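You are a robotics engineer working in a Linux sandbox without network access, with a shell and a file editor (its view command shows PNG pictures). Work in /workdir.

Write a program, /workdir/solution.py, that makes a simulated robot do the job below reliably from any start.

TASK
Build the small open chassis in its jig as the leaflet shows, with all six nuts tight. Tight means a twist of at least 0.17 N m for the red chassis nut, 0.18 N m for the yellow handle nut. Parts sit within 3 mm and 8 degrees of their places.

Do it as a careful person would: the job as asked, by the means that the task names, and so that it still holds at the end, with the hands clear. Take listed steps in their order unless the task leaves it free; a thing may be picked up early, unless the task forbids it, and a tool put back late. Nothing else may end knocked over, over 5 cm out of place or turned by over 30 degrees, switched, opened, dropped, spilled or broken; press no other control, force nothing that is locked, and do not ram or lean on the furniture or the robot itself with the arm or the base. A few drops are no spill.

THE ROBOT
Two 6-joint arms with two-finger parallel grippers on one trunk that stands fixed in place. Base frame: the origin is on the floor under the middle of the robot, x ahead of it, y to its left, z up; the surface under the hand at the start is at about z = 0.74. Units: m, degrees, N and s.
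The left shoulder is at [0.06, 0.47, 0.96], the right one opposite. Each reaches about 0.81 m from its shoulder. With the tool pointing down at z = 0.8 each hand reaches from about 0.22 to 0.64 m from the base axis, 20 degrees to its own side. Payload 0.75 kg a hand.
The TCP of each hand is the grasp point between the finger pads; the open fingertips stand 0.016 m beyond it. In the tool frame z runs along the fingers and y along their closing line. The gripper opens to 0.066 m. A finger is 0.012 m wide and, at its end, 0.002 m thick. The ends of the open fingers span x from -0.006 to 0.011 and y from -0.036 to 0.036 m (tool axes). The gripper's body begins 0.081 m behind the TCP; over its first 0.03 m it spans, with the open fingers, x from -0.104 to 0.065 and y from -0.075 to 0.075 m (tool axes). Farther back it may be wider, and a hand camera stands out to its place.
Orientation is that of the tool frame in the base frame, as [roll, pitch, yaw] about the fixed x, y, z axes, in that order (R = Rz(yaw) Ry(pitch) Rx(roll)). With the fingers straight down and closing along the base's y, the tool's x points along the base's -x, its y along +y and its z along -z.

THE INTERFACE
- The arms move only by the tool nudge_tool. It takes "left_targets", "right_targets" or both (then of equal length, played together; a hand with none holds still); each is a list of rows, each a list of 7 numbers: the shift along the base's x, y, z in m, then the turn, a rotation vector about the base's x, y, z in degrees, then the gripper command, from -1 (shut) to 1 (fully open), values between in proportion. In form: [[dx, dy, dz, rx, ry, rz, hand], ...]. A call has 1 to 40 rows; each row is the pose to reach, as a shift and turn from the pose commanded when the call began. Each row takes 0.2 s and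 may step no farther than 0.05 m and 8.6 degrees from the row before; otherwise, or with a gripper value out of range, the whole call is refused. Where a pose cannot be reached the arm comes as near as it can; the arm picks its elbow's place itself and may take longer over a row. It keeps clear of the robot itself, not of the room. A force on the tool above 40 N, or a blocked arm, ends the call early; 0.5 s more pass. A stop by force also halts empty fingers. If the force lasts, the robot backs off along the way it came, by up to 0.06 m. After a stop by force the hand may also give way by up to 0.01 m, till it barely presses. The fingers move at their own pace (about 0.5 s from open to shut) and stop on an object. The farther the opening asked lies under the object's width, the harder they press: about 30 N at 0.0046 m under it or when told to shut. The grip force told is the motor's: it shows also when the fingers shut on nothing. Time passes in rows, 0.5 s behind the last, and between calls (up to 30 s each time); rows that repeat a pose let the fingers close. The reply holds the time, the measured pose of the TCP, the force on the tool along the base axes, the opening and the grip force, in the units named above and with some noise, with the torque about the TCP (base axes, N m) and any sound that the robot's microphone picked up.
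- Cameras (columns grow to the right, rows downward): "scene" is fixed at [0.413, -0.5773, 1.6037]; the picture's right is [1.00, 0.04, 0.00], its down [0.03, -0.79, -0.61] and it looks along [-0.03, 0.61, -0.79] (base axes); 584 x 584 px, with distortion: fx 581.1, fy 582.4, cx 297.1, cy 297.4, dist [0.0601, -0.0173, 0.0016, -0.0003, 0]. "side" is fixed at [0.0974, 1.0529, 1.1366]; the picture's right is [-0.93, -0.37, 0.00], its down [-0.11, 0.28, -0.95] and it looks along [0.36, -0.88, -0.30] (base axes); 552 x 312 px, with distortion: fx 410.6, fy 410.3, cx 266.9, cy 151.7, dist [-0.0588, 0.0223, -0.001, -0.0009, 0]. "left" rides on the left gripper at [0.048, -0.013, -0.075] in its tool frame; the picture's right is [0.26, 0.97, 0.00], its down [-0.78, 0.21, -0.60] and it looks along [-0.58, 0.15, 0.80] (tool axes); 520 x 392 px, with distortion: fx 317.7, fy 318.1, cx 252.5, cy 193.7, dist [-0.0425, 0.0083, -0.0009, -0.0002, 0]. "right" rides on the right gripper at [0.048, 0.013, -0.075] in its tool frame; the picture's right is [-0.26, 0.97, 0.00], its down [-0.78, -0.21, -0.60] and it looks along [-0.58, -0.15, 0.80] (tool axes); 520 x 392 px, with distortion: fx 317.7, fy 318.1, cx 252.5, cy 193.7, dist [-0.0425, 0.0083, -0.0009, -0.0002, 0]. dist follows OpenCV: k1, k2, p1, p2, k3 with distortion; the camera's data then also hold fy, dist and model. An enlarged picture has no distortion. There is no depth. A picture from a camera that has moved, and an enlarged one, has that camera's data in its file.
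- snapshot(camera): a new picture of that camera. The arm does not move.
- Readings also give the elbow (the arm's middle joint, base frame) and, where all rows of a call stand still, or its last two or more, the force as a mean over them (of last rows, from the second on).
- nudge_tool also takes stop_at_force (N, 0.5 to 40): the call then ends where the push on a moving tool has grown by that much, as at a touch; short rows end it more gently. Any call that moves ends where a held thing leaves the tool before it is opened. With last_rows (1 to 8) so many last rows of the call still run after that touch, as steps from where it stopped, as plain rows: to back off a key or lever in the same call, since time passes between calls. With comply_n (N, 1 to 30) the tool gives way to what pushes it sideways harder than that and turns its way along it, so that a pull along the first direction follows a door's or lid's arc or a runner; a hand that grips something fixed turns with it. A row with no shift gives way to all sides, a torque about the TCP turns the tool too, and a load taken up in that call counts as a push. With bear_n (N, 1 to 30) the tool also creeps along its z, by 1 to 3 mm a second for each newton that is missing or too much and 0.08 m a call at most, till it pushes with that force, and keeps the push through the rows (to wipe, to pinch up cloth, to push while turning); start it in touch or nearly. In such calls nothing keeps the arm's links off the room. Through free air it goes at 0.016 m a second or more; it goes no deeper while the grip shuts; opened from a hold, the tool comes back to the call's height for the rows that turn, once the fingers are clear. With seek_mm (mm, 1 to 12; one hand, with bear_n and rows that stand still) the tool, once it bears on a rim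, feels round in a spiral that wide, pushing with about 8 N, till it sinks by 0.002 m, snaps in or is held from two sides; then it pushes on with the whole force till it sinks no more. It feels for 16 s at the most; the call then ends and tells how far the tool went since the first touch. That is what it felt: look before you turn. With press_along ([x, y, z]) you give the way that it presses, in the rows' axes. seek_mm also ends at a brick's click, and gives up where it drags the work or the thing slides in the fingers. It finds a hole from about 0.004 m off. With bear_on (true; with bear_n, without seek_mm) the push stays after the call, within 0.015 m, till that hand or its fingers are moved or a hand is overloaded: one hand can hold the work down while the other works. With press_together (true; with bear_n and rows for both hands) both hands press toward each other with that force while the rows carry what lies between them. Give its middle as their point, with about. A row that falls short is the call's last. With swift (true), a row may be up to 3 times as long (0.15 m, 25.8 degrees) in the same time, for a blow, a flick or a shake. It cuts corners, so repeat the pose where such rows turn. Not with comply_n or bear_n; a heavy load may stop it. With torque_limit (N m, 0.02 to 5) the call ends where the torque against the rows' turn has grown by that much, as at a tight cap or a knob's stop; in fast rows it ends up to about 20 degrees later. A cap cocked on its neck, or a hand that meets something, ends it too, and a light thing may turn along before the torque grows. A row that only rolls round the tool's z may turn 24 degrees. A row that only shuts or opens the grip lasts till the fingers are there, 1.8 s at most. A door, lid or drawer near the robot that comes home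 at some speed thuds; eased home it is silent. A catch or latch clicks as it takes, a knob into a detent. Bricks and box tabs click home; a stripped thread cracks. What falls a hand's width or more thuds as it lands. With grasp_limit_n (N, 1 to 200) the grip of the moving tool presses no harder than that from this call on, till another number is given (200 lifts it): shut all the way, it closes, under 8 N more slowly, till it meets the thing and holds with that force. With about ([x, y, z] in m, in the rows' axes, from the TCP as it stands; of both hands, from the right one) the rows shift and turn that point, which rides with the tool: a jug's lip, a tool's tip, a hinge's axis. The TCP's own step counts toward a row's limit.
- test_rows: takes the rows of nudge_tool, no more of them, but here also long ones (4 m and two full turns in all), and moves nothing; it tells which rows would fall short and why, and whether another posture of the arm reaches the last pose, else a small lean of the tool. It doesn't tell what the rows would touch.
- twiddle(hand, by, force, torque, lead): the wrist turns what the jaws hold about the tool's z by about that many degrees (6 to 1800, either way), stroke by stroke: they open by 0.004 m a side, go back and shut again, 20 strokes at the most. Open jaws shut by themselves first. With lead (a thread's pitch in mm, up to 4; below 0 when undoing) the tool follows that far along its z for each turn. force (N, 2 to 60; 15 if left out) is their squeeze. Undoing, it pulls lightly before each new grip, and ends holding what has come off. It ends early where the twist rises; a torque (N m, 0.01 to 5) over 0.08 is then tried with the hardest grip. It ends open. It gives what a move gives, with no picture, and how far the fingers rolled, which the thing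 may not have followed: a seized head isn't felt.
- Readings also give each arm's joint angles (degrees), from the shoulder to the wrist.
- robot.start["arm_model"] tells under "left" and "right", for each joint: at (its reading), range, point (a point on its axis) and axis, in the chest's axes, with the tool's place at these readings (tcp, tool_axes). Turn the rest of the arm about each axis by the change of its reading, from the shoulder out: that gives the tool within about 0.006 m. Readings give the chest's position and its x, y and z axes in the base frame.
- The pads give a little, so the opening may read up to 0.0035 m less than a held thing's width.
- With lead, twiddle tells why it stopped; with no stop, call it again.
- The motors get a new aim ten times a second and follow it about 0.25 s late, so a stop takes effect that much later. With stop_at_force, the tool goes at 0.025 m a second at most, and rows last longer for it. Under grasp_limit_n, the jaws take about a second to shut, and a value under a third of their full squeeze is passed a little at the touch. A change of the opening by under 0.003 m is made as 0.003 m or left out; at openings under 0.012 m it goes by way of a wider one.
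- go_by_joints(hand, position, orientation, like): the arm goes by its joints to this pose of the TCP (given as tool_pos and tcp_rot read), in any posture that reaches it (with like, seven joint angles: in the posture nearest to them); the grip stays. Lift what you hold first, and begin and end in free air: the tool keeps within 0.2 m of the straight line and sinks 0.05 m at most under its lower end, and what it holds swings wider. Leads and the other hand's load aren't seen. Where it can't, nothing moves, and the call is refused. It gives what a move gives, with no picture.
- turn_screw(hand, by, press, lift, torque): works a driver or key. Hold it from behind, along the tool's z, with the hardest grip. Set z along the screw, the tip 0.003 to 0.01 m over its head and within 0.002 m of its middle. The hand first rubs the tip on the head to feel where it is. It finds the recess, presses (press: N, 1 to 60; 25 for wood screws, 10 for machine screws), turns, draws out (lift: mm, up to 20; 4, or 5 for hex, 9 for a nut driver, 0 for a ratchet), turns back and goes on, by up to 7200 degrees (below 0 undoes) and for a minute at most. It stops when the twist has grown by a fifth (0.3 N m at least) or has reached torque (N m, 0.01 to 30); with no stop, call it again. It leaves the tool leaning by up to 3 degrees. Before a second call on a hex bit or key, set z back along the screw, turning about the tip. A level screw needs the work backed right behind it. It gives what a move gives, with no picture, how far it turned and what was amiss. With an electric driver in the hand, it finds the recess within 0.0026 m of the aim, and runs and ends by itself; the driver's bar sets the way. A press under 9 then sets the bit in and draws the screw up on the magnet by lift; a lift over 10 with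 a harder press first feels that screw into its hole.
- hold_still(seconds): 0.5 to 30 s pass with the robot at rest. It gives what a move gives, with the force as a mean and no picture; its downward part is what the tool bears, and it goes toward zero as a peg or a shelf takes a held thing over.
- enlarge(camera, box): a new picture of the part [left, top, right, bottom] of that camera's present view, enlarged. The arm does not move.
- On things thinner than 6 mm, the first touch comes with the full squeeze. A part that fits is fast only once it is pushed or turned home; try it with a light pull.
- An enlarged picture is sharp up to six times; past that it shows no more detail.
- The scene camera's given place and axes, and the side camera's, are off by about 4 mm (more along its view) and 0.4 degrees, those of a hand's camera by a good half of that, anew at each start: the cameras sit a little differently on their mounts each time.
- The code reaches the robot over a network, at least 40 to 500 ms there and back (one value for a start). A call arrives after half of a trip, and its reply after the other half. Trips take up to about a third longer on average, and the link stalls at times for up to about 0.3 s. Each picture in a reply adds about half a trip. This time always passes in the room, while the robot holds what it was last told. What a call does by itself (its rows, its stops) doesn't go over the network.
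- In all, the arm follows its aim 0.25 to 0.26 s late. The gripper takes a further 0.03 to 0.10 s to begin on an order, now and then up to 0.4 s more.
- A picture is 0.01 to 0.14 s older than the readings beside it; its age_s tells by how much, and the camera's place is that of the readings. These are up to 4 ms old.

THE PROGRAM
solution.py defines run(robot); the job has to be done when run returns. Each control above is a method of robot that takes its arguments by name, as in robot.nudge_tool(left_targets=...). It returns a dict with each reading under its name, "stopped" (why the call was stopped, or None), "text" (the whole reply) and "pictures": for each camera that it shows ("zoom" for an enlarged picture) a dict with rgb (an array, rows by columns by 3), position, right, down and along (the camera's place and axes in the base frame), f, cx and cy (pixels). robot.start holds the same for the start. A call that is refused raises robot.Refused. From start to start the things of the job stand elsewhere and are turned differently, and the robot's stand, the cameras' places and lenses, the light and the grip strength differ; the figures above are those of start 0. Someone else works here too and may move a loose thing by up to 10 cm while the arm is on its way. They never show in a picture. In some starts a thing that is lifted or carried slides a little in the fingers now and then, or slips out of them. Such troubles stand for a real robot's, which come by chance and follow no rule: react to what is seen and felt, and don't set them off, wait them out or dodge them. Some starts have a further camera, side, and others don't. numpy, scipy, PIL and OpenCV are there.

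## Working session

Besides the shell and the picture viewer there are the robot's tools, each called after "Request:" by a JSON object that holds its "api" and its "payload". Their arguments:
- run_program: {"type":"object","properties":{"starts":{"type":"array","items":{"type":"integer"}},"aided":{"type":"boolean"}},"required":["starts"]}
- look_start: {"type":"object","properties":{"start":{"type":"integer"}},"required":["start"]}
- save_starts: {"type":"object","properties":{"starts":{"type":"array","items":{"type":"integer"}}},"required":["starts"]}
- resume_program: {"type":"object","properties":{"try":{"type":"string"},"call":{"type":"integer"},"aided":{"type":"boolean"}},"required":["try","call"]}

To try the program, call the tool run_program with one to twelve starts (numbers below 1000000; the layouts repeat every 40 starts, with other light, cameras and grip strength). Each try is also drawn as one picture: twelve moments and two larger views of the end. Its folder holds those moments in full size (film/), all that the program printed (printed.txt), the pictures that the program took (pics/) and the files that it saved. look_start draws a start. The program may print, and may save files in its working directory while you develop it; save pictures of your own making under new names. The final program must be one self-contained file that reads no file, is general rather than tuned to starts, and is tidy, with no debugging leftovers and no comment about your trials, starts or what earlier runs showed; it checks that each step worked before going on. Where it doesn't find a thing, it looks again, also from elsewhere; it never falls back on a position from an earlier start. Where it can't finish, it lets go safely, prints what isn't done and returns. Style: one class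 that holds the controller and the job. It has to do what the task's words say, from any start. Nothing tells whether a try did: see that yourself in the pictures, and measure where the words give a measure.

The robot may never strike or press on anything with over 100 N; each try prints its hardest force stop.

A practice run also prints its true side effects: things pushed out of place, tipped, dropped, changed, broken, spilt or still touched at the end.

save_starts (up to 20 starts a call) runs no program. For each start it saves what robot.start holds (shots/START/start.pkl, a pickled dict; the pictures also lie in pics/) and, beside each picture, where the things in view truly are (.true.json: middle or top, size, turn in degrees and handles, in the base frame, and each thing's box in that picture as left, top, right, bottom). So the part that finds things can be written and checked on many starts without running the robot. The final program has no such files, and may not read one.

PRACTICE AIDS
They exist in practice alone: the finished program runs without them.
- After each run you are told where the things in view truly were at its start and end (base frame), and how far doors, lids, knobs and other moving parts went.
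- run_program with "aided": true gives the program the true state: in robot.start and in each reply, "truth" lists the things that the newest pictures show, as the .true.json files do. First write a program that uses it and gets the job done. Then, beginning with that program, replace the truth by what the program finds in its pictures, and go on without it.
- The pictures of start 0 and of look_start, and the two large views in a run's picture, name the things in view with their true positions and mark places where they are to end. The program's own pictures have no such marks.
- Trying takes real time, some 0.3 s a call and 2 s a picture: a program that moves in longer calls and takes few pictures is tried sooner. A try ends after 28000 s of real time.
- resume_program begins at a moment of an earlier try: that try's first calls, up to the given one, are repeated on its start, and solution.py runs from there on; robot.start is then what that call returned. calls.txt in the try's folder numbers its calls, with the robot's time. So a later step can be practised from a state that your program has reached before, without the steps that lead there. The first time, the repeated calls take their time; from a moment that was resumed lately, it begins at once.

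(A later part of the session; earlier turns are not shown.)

```bash
cd /workdir && ls && wc -l src/* && diff -r src_old5 src
```

```text
__pycache__
a1.py
build.py
cal1.py
cal2.py
cal3.py
dbg.py
dev.py
devtools.py
dimfit.py
dimparts.py
dims.py
dimshapes.py
dimviews.pkl
e10.py
e11.py
e12.py
e13.py
e14.py
e15.py
e16.py
e17.py
e18.py
ed.py
exp1.py
exp2.py
exp3.py
exp4.py
exp5.py
exp6.py
exp7.py
exp8.py
exp9.py
expbase.py
fing.py
jigs.pkl
joined.py
kin0.py
lag1.py
lag2.py
lag3.py
lag4.py
lag5.py
lag6.py
lf.sh
lg.sh
n1.py
n2.py
n3.py
o1.py
p1.py
p2.py
p3.py
p4.py
p5.py
p6.py
p7.py
pics
pulls.py
q1.py
q2.py
r1.py
r10.py
r11.py
r12.py
r13.py
r14.py
r15.py
r16.py
r17.py
r18.py
r19.py
r2.py
r3.py
r4.py
r5.py
r6.py
r7.py
r8.py
r9.py
rect.py
runs
s1.py
s2.py
s3.py
s4.py
s5.py
shots
sk.py
smoke.py
smoke2.py
solution.py
src
src_old1
src_old2
src_old3
src_old4
src_old5
src_spin
st.py
start0
t1.py
t2.py
t3.py
util.py
v1.py
v2.py
v3.py
    87 src/a_geom.py
   133 src/b_shapes.py
   196 src/c_parts.py
   260 src/d_vision.py
    99 src/d_vision2.py
   202 src/e_arm.py
   240 src/f1_motion.py
   131 src/f2_seeing.py
   177 src/f2b_survey.py
   196 src/f3_planning.py
   314 src/f4_handling.py
   142 src/f5_nuts.py
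   110 src/f6_job.py
  2287 total
diff -r src_old5/c_parts.py src/c_parts.py
89,90c89,90
<     add_flanks(shape, 0, 5, 0, COLLAR, paint, 0.3)
<     add_mark(shape, ring(0, 0, 5, 24), 0, -1, 0.7, ANY)
---
>     add_flanks(shape, 0, 6.5, 0, COLLAR, paint, 0.3)
>     add_mark(shape, ring(0, 0, 6.5, 36), 0, -1, 0.7, ANY)
111c111
<     """The plate that carries the arms, in the base frame."""
---
>     """The plate that carries the arms and their sockets, in the base frame, with the room that the robot keeps round them."""
113,114c113,117
<     add_solid(shape, rectangle(-200, 172, -620, 620), 600, 842)
<     return finish(shape, 1.0)
---
>     add_solid(shape, rectangle(-200, 179, -620, 620), 600, 851)
>     for y in (-470, 470):
>         add_solid(shape, ring(60, y, 85, 8), 850, 910)
>         add_solid(shape, ring(60, y, 55, 8), 910, 1010)
>     return finish(shape, 25 * MM)
167c170
<     red=new_kind("red", "red nut", RED, 9, 24, [0], [], FRAME_TOP, STUD_TIP, CORNERS, 0, (90, 30, 180), [
---
>     red=new_kind("red", "red nut", RED, 9, 24, [0], [], FRAME_TOP, STUD_TIP, CORNERS, 0, (90, 180), [
177c180
<     yellow=new_kind("yellow", "yellow nut", YELLOW, 9, 24, [0], [], HANDLE_SEAT + 10, POST_TIP, ENDS, 0, (90, 23, 180), [
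---
>     yellow=new_kind("yellow", "yellow nut", YELLOW, 9, 24, [0], [], HANDLE_SEAT + 10, POST_TIP, ENDS, 0, (90, 180), [
diff -r src_old5/d_vision.py src/d_vision.py
89c89
<         value = np.minimum(r / g - 1.5, (b / g - 0.68) * 4)
---
>         value = np.minimum(r / g - 1.33, (b / g - 0.68) * 4)
diff -r src_old5/d_vision2.py src/d_vision2.py
83a84,88
> def sureness(part):
>     """A fitted part's match, which counts for less where little of it was seen."""
>     return part.match * part.seen / (part.seen + 20)
> 
> 
diff -r src_old5/e_arm.py src/e_arm.py
118c118
< LINK_SHAPES = draw_link(UPPER_ARM, 60), draw_link(FOREARM, 50)
---
> LINK_SHAPES = draw_link(FOREARM, 50), draw_link(UPPER_ARM, 60)
diff -r src_old5/f1_motion.py src/f1_motion.py
3c3
< TABLE, CRUISE, STAND_OFF = 0.74, 0.125, pose(-EZ * 0.06)
---
> STAND, TABLE, CRUISE, STAND_OFF = new_body("stand", pose()), 0.74, 0.125, pose(-EZ * 0.06)
23c23
<         self.jig, self.leaflet, self.parts, self.grasp_costs = None, None, [], {}
---
>         self.jig, self.leaflet, self.parts, self.refuted, self.grasp_costs = None, None, [], [], {}
diff -r src_old5/f2_seeing.py src/f2_seeing.py
7c7
<         """The gripper, its camera, the upper arm and the forearm."""
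---
>         """The gripper, its camera, the forearm and the upper arm."""
10c10
<         return [Record(shape=shape, pose=frame, blur=2 * MM) for shape, frame in zip(shapes, (tool, tool, upper, fore))]
---
>         return [Record(shape=shape, pose=frame, blur=2 * MM) for shape, frame in zip(shapes, (tool, tool, fore, upper))]
14c14
<         return [body for arm in self.arms.values() for body in self.arm_bodies(arm)]
---
>         return [STAND] + [body for arm in self.arms.values() for body in self.arm_bodies(arm)]
102c102,103
<             if leeway(q) > 8 * DEG and self.lowest(arm, q) > 0.15 and clearance(self.moving_bodies(arm, q), scene, 0.06) > 0.05:
---
>             if (leeway(q) > 8 * DEG and q[2] < 145 * DEG and self.lowest(arm, q) > 0.15
>                     and clearance(self.moving_bodies(arm, q), scene, 0.05) > 0.04):
diff -r src_old5/f2b_survey.py src/f2b_survey.py
17a18,22
>     def refute(self, part):
>         """Forgets a part that is not where it seemed to be; it will take more to believe that again."""
>         self.forget(part)
>         self.refuted.append(new_body(part.kind, part.pose))
> 
52a58,72
>     def can_lie(self, part):
>         """Whether a part can truly be where it seems to be: in its place, or lying on something and not reaching into it."""
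>         if overlaps(part, [self.leaflet] + self.loose()):
>             return False
>         return self.place_of(part) is not None or (not overlaps(part, self.placed(), pegged=True)
>                                                    and apply(part.pose, part.shape.cloud)[:, 2].min() > TABLE - 2.5 * MM
>                                                    and clearance([part], self.scene()) < 4 * MM)
> 
>     def telling(self, views, part):
>         """The views in which a part is not in line with a known one of its colour, which it could be mistaken for."""
>         twins = [other for other in self.standing() if KINDS[other.kind].paint == KINDS[part.kind].paint]
>         origins = [view.eye.pose[:3, 3] for view in views]
>         return [view for view, origin in zip(views, origins)
>                 if not (twins and hidden(2 * core_of(part)[None] - origin, origin, world_solids(twins))[0])]
> 
55c75
<         In doubt, a part stands upright."""
---
>         In doubt, a part sits in its place, or else stands upright."""
57c77
<         for part in sorted(candidates, key=lambda part: -part.match * part.seen / (part.seen + 20)):
---
>         for part in sorted(filter(self.can_lie, candidates), key=sureness, reverse=True):
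60,61c80
<                 part.worth, part.judged = np.inf, None
<                 distinct.append(part)
---
>                 distinct.append(Record(**vars(new_body(part.kind, part.pose)), worth=np.inf, judged=None))
64,65c83
<             if (not self.missing(part.kind) or overlaps(part, [self.leaflet] + self.loose())
<                     or self.place_of(part) is None and overlaps(part, self.placed(), pegged=True)):
---
>             if not self.missing(part.kind) or not self.can_lie(part):
66a85
>             part.place = self.place_of(part)
68d86
<                 part.place = self.place_of(part)
71c89,90
<             match = agreement(views, part, self.masks())
---
>             match = agreement(self.telling(views, part), part, self.masks()) + 0.06 * (part.place is not None)
>             match -= 0.03 * sum(other.kind == part.kind and norm(core_of(other) - core_of(part)) < 0.015 for other in self.refuted)
76,77c95,96
<     def covered(self, part):
<         """Whether a later part is built on over this one, which then cannot have left its place."""
---
>     def topmost(self):
>         """The placed parts that no later one is built on; only these can have left their places."""
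80,81c99,100
<         return part.place is not None and any(norm(spots(part)[:, None] - spots(other)).min() < 5 * MM
<                                               for other in self.placed() if other.place[2, 3] > part.place[2, 3])
---
>         return [part for part in self.placed() if all(norm(spots(part)[:, None] - spots(other)).min() > 5 * MM
>                                                       for other in self.placed() if other.place[2, 3] > part.place[2, 3])]
93c112
<                 self.forget(part)
---
>                 self.refute(part)
113,115c132,135
<         q = next((q for q in postures[:8] if self.route(arm, q)), None)
<         if q is not None:
<             self.travel(arm, q, FULL_GAP)
---
>         for q in postures[:8]:
>             with contextlib.suppress(RuntimeError):
>                 self.travel(arm, q, FULL_GAP)
>                 break
119c139,140
<         """Looks from ever new places till every part is found. A focus is where something went wrong."""
---
>         """Looks from ever new places till every part is found. A focus is where something went wrong.
>         If that takes long, unsure finds are dropped, since they may be a missing part mistaken for another."""
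129c150
<         wanted[hidden(spots - EZ * MM, self.leaflet.pose[:3, 3] + EZ * 10, world_solids([self.leaflet]))] = 0
---
>         wanted[hidden(spots - EZ * MM, self.leaflet.pose[:3, 3] + EZ * 10, world_solids([self.leaflet, STAND]))] = 0
133c154,156
<             self.doubt_parts([part for part in self.standing() if not self.covered(part)], fresh)
---
>             self.doubt_parts(self.loose() + [part for part in self.topmost() if norm((core_of(part) - focus)[:2]) < 0.2], fresh)
>             if count == 3:
>                 self.parts = [part for part in self.parts if part.place is not None or part.worth > FOUND]
diff -r src_old5/f3_planning.py src/f3_planning.py
4c4
<         return [new_body("stand", np.eye(4)), new_body("bench", self.jig.pose), self.jig, self.leaflet]
---
>         return [STAND, new_body("bench", self.jig.pose), self.jig, self.leaflet]
18,19c18,19
<         """The arm with what it holds."""
<         bodies = self.arm_bodies(arm, q)
---
>         """The arm from the elbow on, with what it holds."""
>         bodies = self.arm_bodies(arm, q)[:3]
193c193
<                 if carry and clearance(self.arm_bodies(taker, self.joints_to(taker, carry.take))[2:], stop.scene, 0.04) > 0.03:
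---
>                 if carry and clearance(self.moving_bodies(taker, self.joints_to(taker, carry.take))[2:], stop.scene, 0.04) > 0.03:
diff -r src_old5/f4_handling.py src/f4_handling.py
5c5
<         gripper, camera, _, _, *load = self.moving_bodies(arm, q)
---
>         gripper, camera, _, *load = self.moving_bodies(arm, q)
10c10,11
<         scene = obstacles(self.furniture() + self.standing() + self.moving_bodies(self.other(arm), self.other(arm).q))
---
>         other = self.other(arm)
>         scene = obstacles(self.furniture() + self.standing() + self.arm_bodies(other) + ([other.held] if other.held else []))
81a83
>             self.refute(part)
88c90
<         """Measures a loose part and its neighbours with the hand's own camera."""
---
>         """Measures a loose part and its neighbours with the hand's own camera, and sees which way up a nut lies."""
91,92c93,94
<         movers = [(part, lying_doubt(part, 2 * start, 6 * DEG))] + [(other, on_table(3 * MM, 3 * DEG)) for other in near]
<         self.fit([view], movers, start)
---
>         doubt = lying_doubt(part, 2 * start, 6 * DEG)
>         self.fit([view], [(part, doubt)] + [(other, on_table(3 * MM, 3 * DEG)) for other in near], start)
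94c96,102
<         if part.match < 0.3:
---
>         if KINDS[part.kind].nut:
>             flipped = new_body(part.kind, part.pose @ pose(EZ * part.shape.high, rot_x(np.pi)))
>             fit_edges([view], [flipped], [(flipped, flipped.pose, doubt)], self.masks(part), start)
>             if flipped.match > max(part.match + 0.04, MATCHED):
>                 part.pose = flipped.pose
>                 raise RuntimeError(f"the {KINDS[part.kind].title} lies the other way up")
>         if part.match < 0.37:
110a119,129
>     def slips(self, arm, before, views):
>         """Where the held part fits the views if it has slid or swung in the fingers, or has sunk down its pegs."""
>         tips, name = arm.tool @ pose(FINGERTIP), arm.held.kind
>         swung = [new_body(name, tips @ pose(np.array([x, 0, z]) * MM, rot_y(tilt * DEG)) @ inverse(tips) @ before)
>                  for x, z, tilt in itertools.product((-16, -8, 0, 8, 16), (-8, 0, 8), (-24, -12, 0, 12, 24))]
>         sunk = [new_body(name, before @ pose(EZ * height * MM)) for height in range(-12, 5, 2)]
>         for bodies, start in ((swung, 4 * MM), (sunk, MM)):
>             for body in bodies:
>                 fit_edges(views, [body], [(body, body.pose, in_space(4 * MM, 6 * DEG))], self.masks(), start)
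>         return swung + sunk
> 
117,124c136,138
<         if arm.held and (thorough or part.match < 0.5):
<             tips = arm.tool @ pose(FINGERTIP)
<             slips = [new_body(part.kind, tips @ pose(np.array([x, 0, z]) * MM, rot_y(tilt * DEG)) @ inverse(tips) @ before)
<                      for x, z, tilt in itertools.product((-16, -8, 0, 8, 16), (-8, 0, 8), (-24, -12, 0, 12, 24))]
<             for slip in slips:
<                 fit_edges(views, [slip], [(slip, slip.pose, in_space(4 * MM, 6 * DEG))], self.masks(), 4 * MM)
<             part.pose = max([part, *slips], key=lambda body: body.match * body.seen / (body.seen + 20)).pose
<             self.fit(views, [(part, in_space(2 * MM, 2 * DEG))], 2 * MM)
---
>         if arm.held and (thorough or part.match < FOUND):
>             part.pose = max([part, *self.slips(arm, before, views)], key=sureness).pose
>             self.fit(views, [(part, in_space(2 * MM, 2 * DEG))], 1.1 * MM)
175a190
>         self.expect(arm, part.pose @ grasp, 6.5 * MM)
diff -r src_old5/f5_nuts.py src/f5_nuts.py
105c105
<         for _ in range(int((self.nut_height(nut) + 0.8 * MM) / PITCH * 2 * np.pi / strokes.span) + 1):
---
>         for _ in range(int((max(self.nut_height(nut), 0) + 0.8 * MM) / PITCH * 2 * np.pi / strokes.span) + 1):
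diff -r src_old5/f6_job.py src/f6_job.py
47,48c47
<         self.focus, count = self.jig.pose[:3, 3], len(self.parts)
<         topmost = [part for part in self.placed() if not self.covered(part)]
---
>         self.focus, count, topmost = self.jig.pose[:3, 3], len(self.parts), self.topmost()
```

```bash
cd /workdir && cat expbase.py && cat smoke.py && cat smoke2.py && cat dbg.py && cat p1.py && cat build.py
```

```text
import traceback, copy
def f1(v): return '['+' '.join('%.1f'%x for x in np.ravel(v))+']'
class Stop(Exception): pass
class X(ChassisBuilder):
    ncall=0; told=[]; nfit=0; save=True; now=0; nset=0; truth=[]; until=None; MAXSET=8; recheck=False; TMAX=4700; checked=[]
    def say(s,*a): log(f'{s.ncall:4d} {s.now:5.0f}s',*a)
    def read(s,r):
        super().read(r); s.now=r['time_s']
        if s.save:
            with open('replies.pkl','ab') as f: pickle.dump((s.ncall,{k:v for k,v in r.items() if k not in('pictures','truth','arm_model')}),f)
        if s.ncall and r['stopped']: s.say('STOPPED',r['stopped'][:300])
        new=[l[:200] for l in r.get('text','').split('\n') if not l.startswith(('left_','right_','time_s','chest','moved','held still')) and (l[:14] not in s.told or 'ound' in l or 'heard' in l)]
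        if new and s.ncall: s.say('TEXT',new); s.told=s.told+[l[:14] for l in new]
    def call(s,name,**a):
        if s.now>s.TMAX: raise Stop()
        s.ncall+=1; return super().call(name,**a)
    def look(s,*a,**k):
        s.ncall+=1; return super().look(*a,**k)
    def rel(s,p,ref=None):
        ref=s.jig.pose if ref is None else ref
        return f1(difference(p,ref)*U6)
    def fit(s,views,movers,start=3*MM):
        b=[m.pose for m,_ in movers]; e=[v.eye.pose for v in views]; t=time.process_time()
        sets=super().fit(views,movers,start); s.nfit+=1
        if movers:
            m=movers[0][0]
            s.say(f'    fit{s.nfit} {m.kind} m={m.match:.2f} n={m.seen:.0f} d',s.rel(m.pose,b[0]),'sd',f1(np.sqrt(np.diag(m.covariance))*U6),'eyes',[round(float(v.eye.match),2) for v in views],s.rel(views[0].eye.pose,e[0]),f'{time.process_time()-t:.1f}s')
        if s.save: tile([overlay(v,sets) for v in views],3,f'fit{s.nfit:03d}.jpg')
        return sets
    def measure(s,a,part,goal,thorough=False):
        s.flush()
        r=super().measure(a,part,goal,thorough)
        d=difference(part.pose,goal); d[5]=wrap(yaw_of(part.pose)-yaw_of(goal),2*np.pi/KINDS[part.kind].turns)
        d[3:5]=(goal[:3,:3]@np.cross(EZ,goal[:3,:3].T@part.pose[:3,2]))[:2]
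        s.say('   measured',part.kind,f1(d*U6),'F',f1(a.force),'gap %.1f'%(a.gap*1e3)); return r
    def settle(s,a,f,g,*x,**k):
        n=s.ncall; super().settle(a,f,g,*x,**k); s.say('    settle',s.ncall-n,'q3 %.0f'%(a.q[2]/DEG),s.rel(a.tool@f,g))
    def travel(s,a,goal,gap=None):
        t=time.process_time(); super().travel(a,goal,gap); s.say('  travel',a.hand,f1(goal/DEG),f1((a.q-goal)/DEG),f'{time.process_time()-t:.1f}s')
    def plan(s,name):
        t=time.process_time(); c=super().plan(name)
        s.say('PLAN',name,c.arm.hand,'cost %.1f'%c.cost,'w',c.width*1e3,'tip',f1(apply(c.grasp,FINGERTIP)*1e3),'lean %.0f'%(np.arccos(-c.grasp[2,2])/DEG),'from',s.rel(c.source.where),'to',s.rel(c.target.where),'relay' if c.target.place is None else '',f'{time.process_time()-t:.1f}s'); return c
    def pick(s,c):
        super().pick(c); s.say(' picked gap %.1f'%(c.arm.gap*1e3),'sq',c.arm.squeeze,'tips in part',f1(apply(inverse(c.arm.grasp),FINGERTIP)*1e3))
    def deliver(s,a):
        p=a.held; super().deliver(a); s.say('DELIVERED',p.kind,s.rel(p.pose),p.place is not None)
    def best_strokes(s,n):
        b=super().best_strokes(n); s.say('STROKES',b.arm.hand,'lean %.0f'%(b.lean/DEG),round(b.start/DEG),round(b.span/DEG)); return b
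    felt=[]
    def flush(s):
        if s.felt: s.say('     felt',' '.join(s.felt)); s.felt=[]
    def swing(s,st,c,a,b,**k):
        z=apply(st.arm.tool,EZ*13*MM)[2]; t=super().swing(st,c,a,b,**k); z1=apply(st.arm.tool,EZ*13*MM)[2]
        if b>a: s.felt=s.felt+['%.1f/%.0f'%(st.arm.gap*1e3,t*100)+('(%.0f%+.1f)'%((z-c[2]-NUT_GRIP)*1e3,(z1-z)*1e3) if st.arm.grip<-0.99 else '')]
        if b<a and len(s.felt)>3 and s.pulling: s.flush()
        return t
    def let_go(s,st):
        z=apply(st.arm.tool,PAD)[2]; super().let_go(st); s.felt=s.felt+['o%.0f'%((apply(st.arm.tool,PAD)[2]-z)*1e3)]
    pulling=False
    def pull_tight(s,st,n):
        s.flush(); s.pulling=True
        try: r=super().pull_tight(st,n)
        finally: s.pulling=False; s.flush()
        s.say('   PULLED',r); return r
    def tighten(s,n):
        super().tighten(n); s.say('TIGHT',n.kind,s.rel(n.pose))
    def survey(s,focus=None):
        t=time.process_time(); super().survey(focus)
        s.say('SURVEY',None if focus is None else f1(focus*1e3),'missing',{n:s.missing(n) for n in KINDS if s.missing(n)},f'{time.process_time()-t:.0f}s')
        s.say('   ',' '.join(f"{p.kind}{'*' if p.place is not None else ''}{f1(np.r_[difference(p.pose,s.jig.pose)[:3]*1e3,tilt_of(p.pose)/DEG])}" for p in s.parts))
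    def report(s,e):
        tb=traceback.extract_tb(e.__traceback__)
        s.say('SETBACK',repr(e)[:300],'<',' '.join(f'{f.name}:{f.lineno}' for f in tb[1:] if f.name not in('call','read'))); s.nset+=1
        print(f'{s.ncall} {s.now:.0f}s',str(e)[:150])
        if s.nset>s.MAXSET: raise Stop()
    def next_step(s):
        s.dump()
        for k in ('red','yellow'):
            if s.recheck and k not in s.checked and not s.open_places(k) and all(p.tight for p in s.placed(k)):
                s.checked=s.checked+[k]; s.say('RECHECK',k)
                for p in sorted(s.placed(k),key=lambda p:s.remoteness(p.place))[-2 if k=='red' else -1:]: p.tight=False; p.tries=[]
        if s.until and not s.open_places(s.until) and all(p.tight for p in s.placed() if KINDS[p.kind].nut): raise Stop()
        return super().next_step()
    def take_stock(s):
        s.dump(); super().take_stock()
    def dump(s):
        try: s.call('hold_still',seconds=0.5)
        except RuntimeError as e: s.say('dump',e)
        d={k:v for k,v in s.__dict__.items() if k not in('robot','nset','until','MAXSET')}
        for a in s.arms.values():
            if a.carry:
                for st in (a.carry.source,a.carry.target): st.scene=st.tools=st.reach=st.known=None
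        for l in s.lenses.values(): l.rgb=l.rgb[...,:0]
        with open(f'state_{s.ncall}_{s.now:.1f}_{s.arms["left"].q[0]/DEG:.0f}.pkl','wb') as f:
            p=pickle.Pickler(f); ids={id(v):('shape',k) for k,v in SHAPES.items()}
            ids.update({id(pl):('place',n,k) for n,kind in KINDS.items() for k,pl in enumerate(kind.places)})
            p.persistent_id=lambda o: ids.get(id(o)); p.dump(d)
        s.say('DUMP')
    @classmethod
    def load(cls,robot,path):
        s=cls.__new__(cls); u=pickle.Unpickler(open(path,'rb'))
        u.persistent_load=lambda k: SHAPES[k[1]] if k[0]=='shape' else KINDS[k[1]].places[k[2]]
        s.__dict__.update(u.load()); s.robot=robot
        s.inspected=getattr(s,"inspected",{n for n in KINDS if not s.open_places(n)})
        return s
    @classmethod
    def open(cls,robot):
        t=robot.start['time_s']
        if t<1: return cls(robot)
        c=sorted(glob.glob('/workdir/runs/*/state_*_*_*.pkl'),key=lambda f:abs(float(f.split('_')[-2])-t))
        best=None
        for f in c[:6]:
            s=cls.load(robot,f); q=[a.q for a in s.arms.values()]; ChassisBuilder.read(s,robot.start)
            e=max(np.abs(a.q-b).max() for a,b in zip(s.arms.values(),q))/DEG+abs(float(f.split('_')[-2])-t)
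            if best is None or e<best[0]: best=(e,s,f)
        log('RESUMED',best[2],best[0]); return best[1]
def go(robot,cls=None,**k):
    s=(cls or X).open(robot); s.__dict__.update(k)
    try: s.build()
    except Stop: print('stopped early')
    except Exception: log(traceback.format_exc()); print(traceback.format_exc()[-600:])
    s.say('END cpu %.0f'%time.process_time()); print('end',s.ncall,s.now,len(s.placed()),sum(p.tight for p in s.placed()))
def _meeting(s,g):
    m=ChassisBuilder.meeting(s,g); s.say('MEETING',m and ('%.1f'%m.cost,f1(m.source.posture/DEG),f1(s.joints_to(m.arm,m.take)/DEG),f1(apply(m.grasp,FINGERTIP)*1e3))); return m
def _sight_part(s,a,part,doubt):
    t=a.tool; ChassisBuilder.sight_part(s,a,part,doubt); s.say('  sighted',s.rel(a.tool,t))
def _close_in(s,a,tool,tol):
    n,t=s.ncall,a.tool
    try: ChassisBuilder.close_in(s,a,tool,tol)
    finally:
        if s.ncall>n: s.felt=s.felt+[f'C{s.ncall-n}'+f1((t-tool)[:3,3]*1e3).replace(' ',',')]
X.meeting,X.sight_part,X.close_in=_meeting,_sight_part,_close_in
def _inspect(s,name):
    g=globals(); old=g['agreement']; out=[]
    def spy(*a,**k): r=old(*a,**k); out.append('%.2f'%r); return r
    g['agreement']=spy
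    try: ChassisBuilder.inspect(s,name)
    finally: g['agreement']=old; s.say('INSPECT',name,len(s.eyes),*out)
def _wriggle(s,*a):
    s.flush(); ChassisBuilder.wriggle(s,*a); s.say('    wriggled')
X.inspect,X.wriggle=_inspect,_wriggle
from dbg import *
st=pickle.load(open('shots/10/start.pkl','rb'))
class Fake:
    class Refused(Exception): pass
    def enlarge(s,camera,box):
        p=dict(st['pictures'].get(camera,st['pictures']['scene'])); h,w=p['rgb'].shape[:2]
        K=np.array([[p['f'],0,p['cx']],[0,p['f'],p['cy']],[0,0,1]]); k=w/(box[2]-box[0])
        N=np.array([[p['f']*k,0,(p['cx']-box[0])*k],[0,p['f']*k,(p['cy']-box[1])*k],[0,0,1]])
        p['rgb']=cv2.undistort(p['rgb'],K,np.array(p['dist']),None,N); p['f'],p['cx'],p['cy']=N[0,0],N[0,2],N[1,2]
        if camera in HANDS:
            a=s.x.arms[camera]; c=a.shoulder@forward(a.q)@a.given_mount
            p['position'],p['right'],p['down'],p['along']=c[:3,3],*c[:3,:3].T
        return dict(pictures=dict(zoom=p))
def fake(call):
    s=state('036_start170',call); s.robot=Fake(); s.robot.x=s; s.save=False
    def play(arm,aims,**k): arm.q=arm.aim=aims[-1]; s.update_tool(arm)
    def follow(arm,path,**k): play(arm,path)
    s.follow=follow; s.play=play; s.call=lambda *a,**k:None
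    return s
def attempt(f,*a):
    try: f(*a)
    except RuntimeError as e: print('RuntimeError',e)
if __name__=='__main__':
    s=fake(65); s.parts=[p for p in s.parts if p.kind!='red']
    for a in s.arms.values(): a.held=None
    n=[0]; old=s.overlook
    def over(*a):
        n[0]+=1
        if n[0]>1: raise RuntimeError('enough '+str([(p.kind,p.place is not None) for p in s.parts]))
        return old(*a)
    s.overlook=over
    attempt(s.survey); n[0]=0; attempt(s.survey,s.jig.pose[:3,3])
    s=fake(1186); attempt(s.deliver,s.arms['right'])
    s=fake(1169); attempt(s.locate,s.arms['right'],s.loose('red')[0],4*MM); attempt(s.pick,s.plan('red')); attempt(s.inspect,'red')
    s.overlook=over; n[0]=0; attempt(s.survey,s.jig.pose[:3,3])
import smoke
from smoke import *
import json
for k in map(int,sys.argv[1:]):
    smoke.st=st=pickle.load(open(f'shots/{k}/start.pkl','rb')); r=Fake(); r.start=st; X.save=False; X.say=lambda *a:None
    s=X(r); r.x=s; s.jig=s.find_jig('scene'); s.leaflet=new_body("leaflet", s.jig.pose @ pose([0.12, 0, 0])); s.calibrate_eyes(); s.find_leaflet()
    def over(*a): raise RuntimeError()
    s.overlook=over; t=time.process_time()
    try: s.survey()
    except RuntimeError: pass
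    print(k,'%.2f'%s.jig.match,{n:s.missing(n) for n in KINDS if s.missing(n)},'%.0fs'%(time.process_time()-t),[round(p.worth,2) for p in s.loose('red')])
from dev import *
exec(open('/workdir/expbase.py').read())
def log(*a): print(*a)
def state(d,call): return X.load(Record(),glob.glob(f'runs/{d}/state_{call}_*')[0])

from util import loadpic
def picmap(d):
    calls=[int(l.split()[0]) for l in open(f'runs/{d}/calls.txt') if l.split()[3:4]==['enlarge']]
    pics=sorted(glob.glob(f'runs/{d}/pics/*_zoom.png'),key=lambda f:int(f.split('/')[-1].split('_')[0]))
    return dict(zip(calls[-len(pics):],pics))
class Replay:
    """gives stored replies by call number"""
    class Refused(Exception): pass
    def __init__(s,d,x):
        s.pics=picmap(d); s.x=x; s.replies={}
        if os.path.exists(f'runs/{d}/replies.pkl'):
            f=open(f'runs/{d}/replies.pkl','rb')
            try:
                while True: k,r=pickle.load(f); s.replies[k]=r
            except EOFError: pass
    def enlarge(s,**k): return dict(pictures=dict(zoom=loadpic(s.pics[s.x.ncall])))
    def __getattr__(s,name):
        return lambda **k: s.replies[s.x.ncall]
def replay(d,call):
    s=state(d,call); s.robot=Replay(d,s); s.save=False; return s
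def at_picture(s,arm,call):
    p=loadpic(s.robot.pics[call]); arm.q=joints_for(inverse(arm.shoulder)@camera_pose(p)@inverse(arm.given_mount)); s.update_tool(arm); s.ncall=call-1
from dev import *
JP=pickle.load(open('jigs.pkl','rb'))
def world(n):
    r=pickle.load(open(f'shots/{n}/start.pkl','rb')); s=ChassisBuilder(Record(start=r))
    s.jig=new_body('jig',JP[n]); s.leaflet=new_body('leaflet',JP[n]@pose([.12,0,0])); T={}
    for f in glob.glob(f'shots/{n}/pics/*.true.json'):
        for t in json.load(open(f))['things']: T[tuple(t['centre'])]=t
    s.parts=true_bodies(T.values()); return s
def desc(c):
    lean=np.arctan2(-c.grasp[2,0],-c.grasp[2,2])/DEG; x=apply(c.grasp,FINGERTIP)[0]*1e3
    q3=[joints_for(inverse(c.arm.base)@t)[2]/DEG for t in (c.take,c.target.known[[k for k,v in c.target.known.items() if k[0]==c.arm.hand and np.allclose(c.source.grasps.poses[k[1]],c.grasp)][0]][1])]
    return f'{c.arm.hand[0]}{c.cost:.1f}/l{lean:.0f}/q{q3[0]:.0f},{q3[1]:.0f}'+('s' if c.width<.01 else '')
if __name__=='__main__':
  for n in map(int,sys.argv[1:]):
    s=world(n); out=[]; t0=time.time()
    out.append('park %s'%[round(s.parkings(a)[0][0]/DEG) for a in s.arms.values()])
    for name,kind in KINDS.items():
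        out.append('| '+name)
        for it in range(12):
            if not s.open_places(name): break
            if not s.loose(name):
                for y in np.arange(-.5,0,.02):
                    p=new_body(name,s.jig.pose@pose([-.1,y,0]))
                    if clearance([p],obstacles(s.parts),.03)>.029: break
                s.parts.append(p)
            try: c=s.plan(name)
            except RuntimeError: out.append('NONE'); p=s.loose(name)[0]; p.place=s.open_places(name)[0]; p.pose=s.jig.pose@p.place; continue
            p=c.source.part; p.pose=c.target.where; p.place=c.target.place; out.append(desc(c)+('>' if p.place is None else ''))
            if kind.nut and p.place is not None:
                try: b=s.best_strokes(p); out.append(f'[{b.arm.hand[0]}{b.lean/DEG:.0f}:{b.span/DEG:.0f}]')
                except RuntimeError: out.append('[NONE]')
    print(n,(JP[n][:2,3]*1e3).round(),round(time.time()-t0),' '.join(out),flush=True)
#!/usr/bin/env python3
"""build.py [extra files]: joins src/*.py and the extras into solution.py"""
import glob,sys
parts=[open(f).read() for f in sorted(glob.glob('/workdir/src/*.py'))]
out=sys.argv[1:] and sys.argv[1].startswith('-o') and sys.argv.pop(1)[2:] or 'solution.py'
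parts+=['\n\n'+open(f).read() for f in sys.argv[1:]]
open('/workdir/'+out,'w').write(''.join(parts))
```

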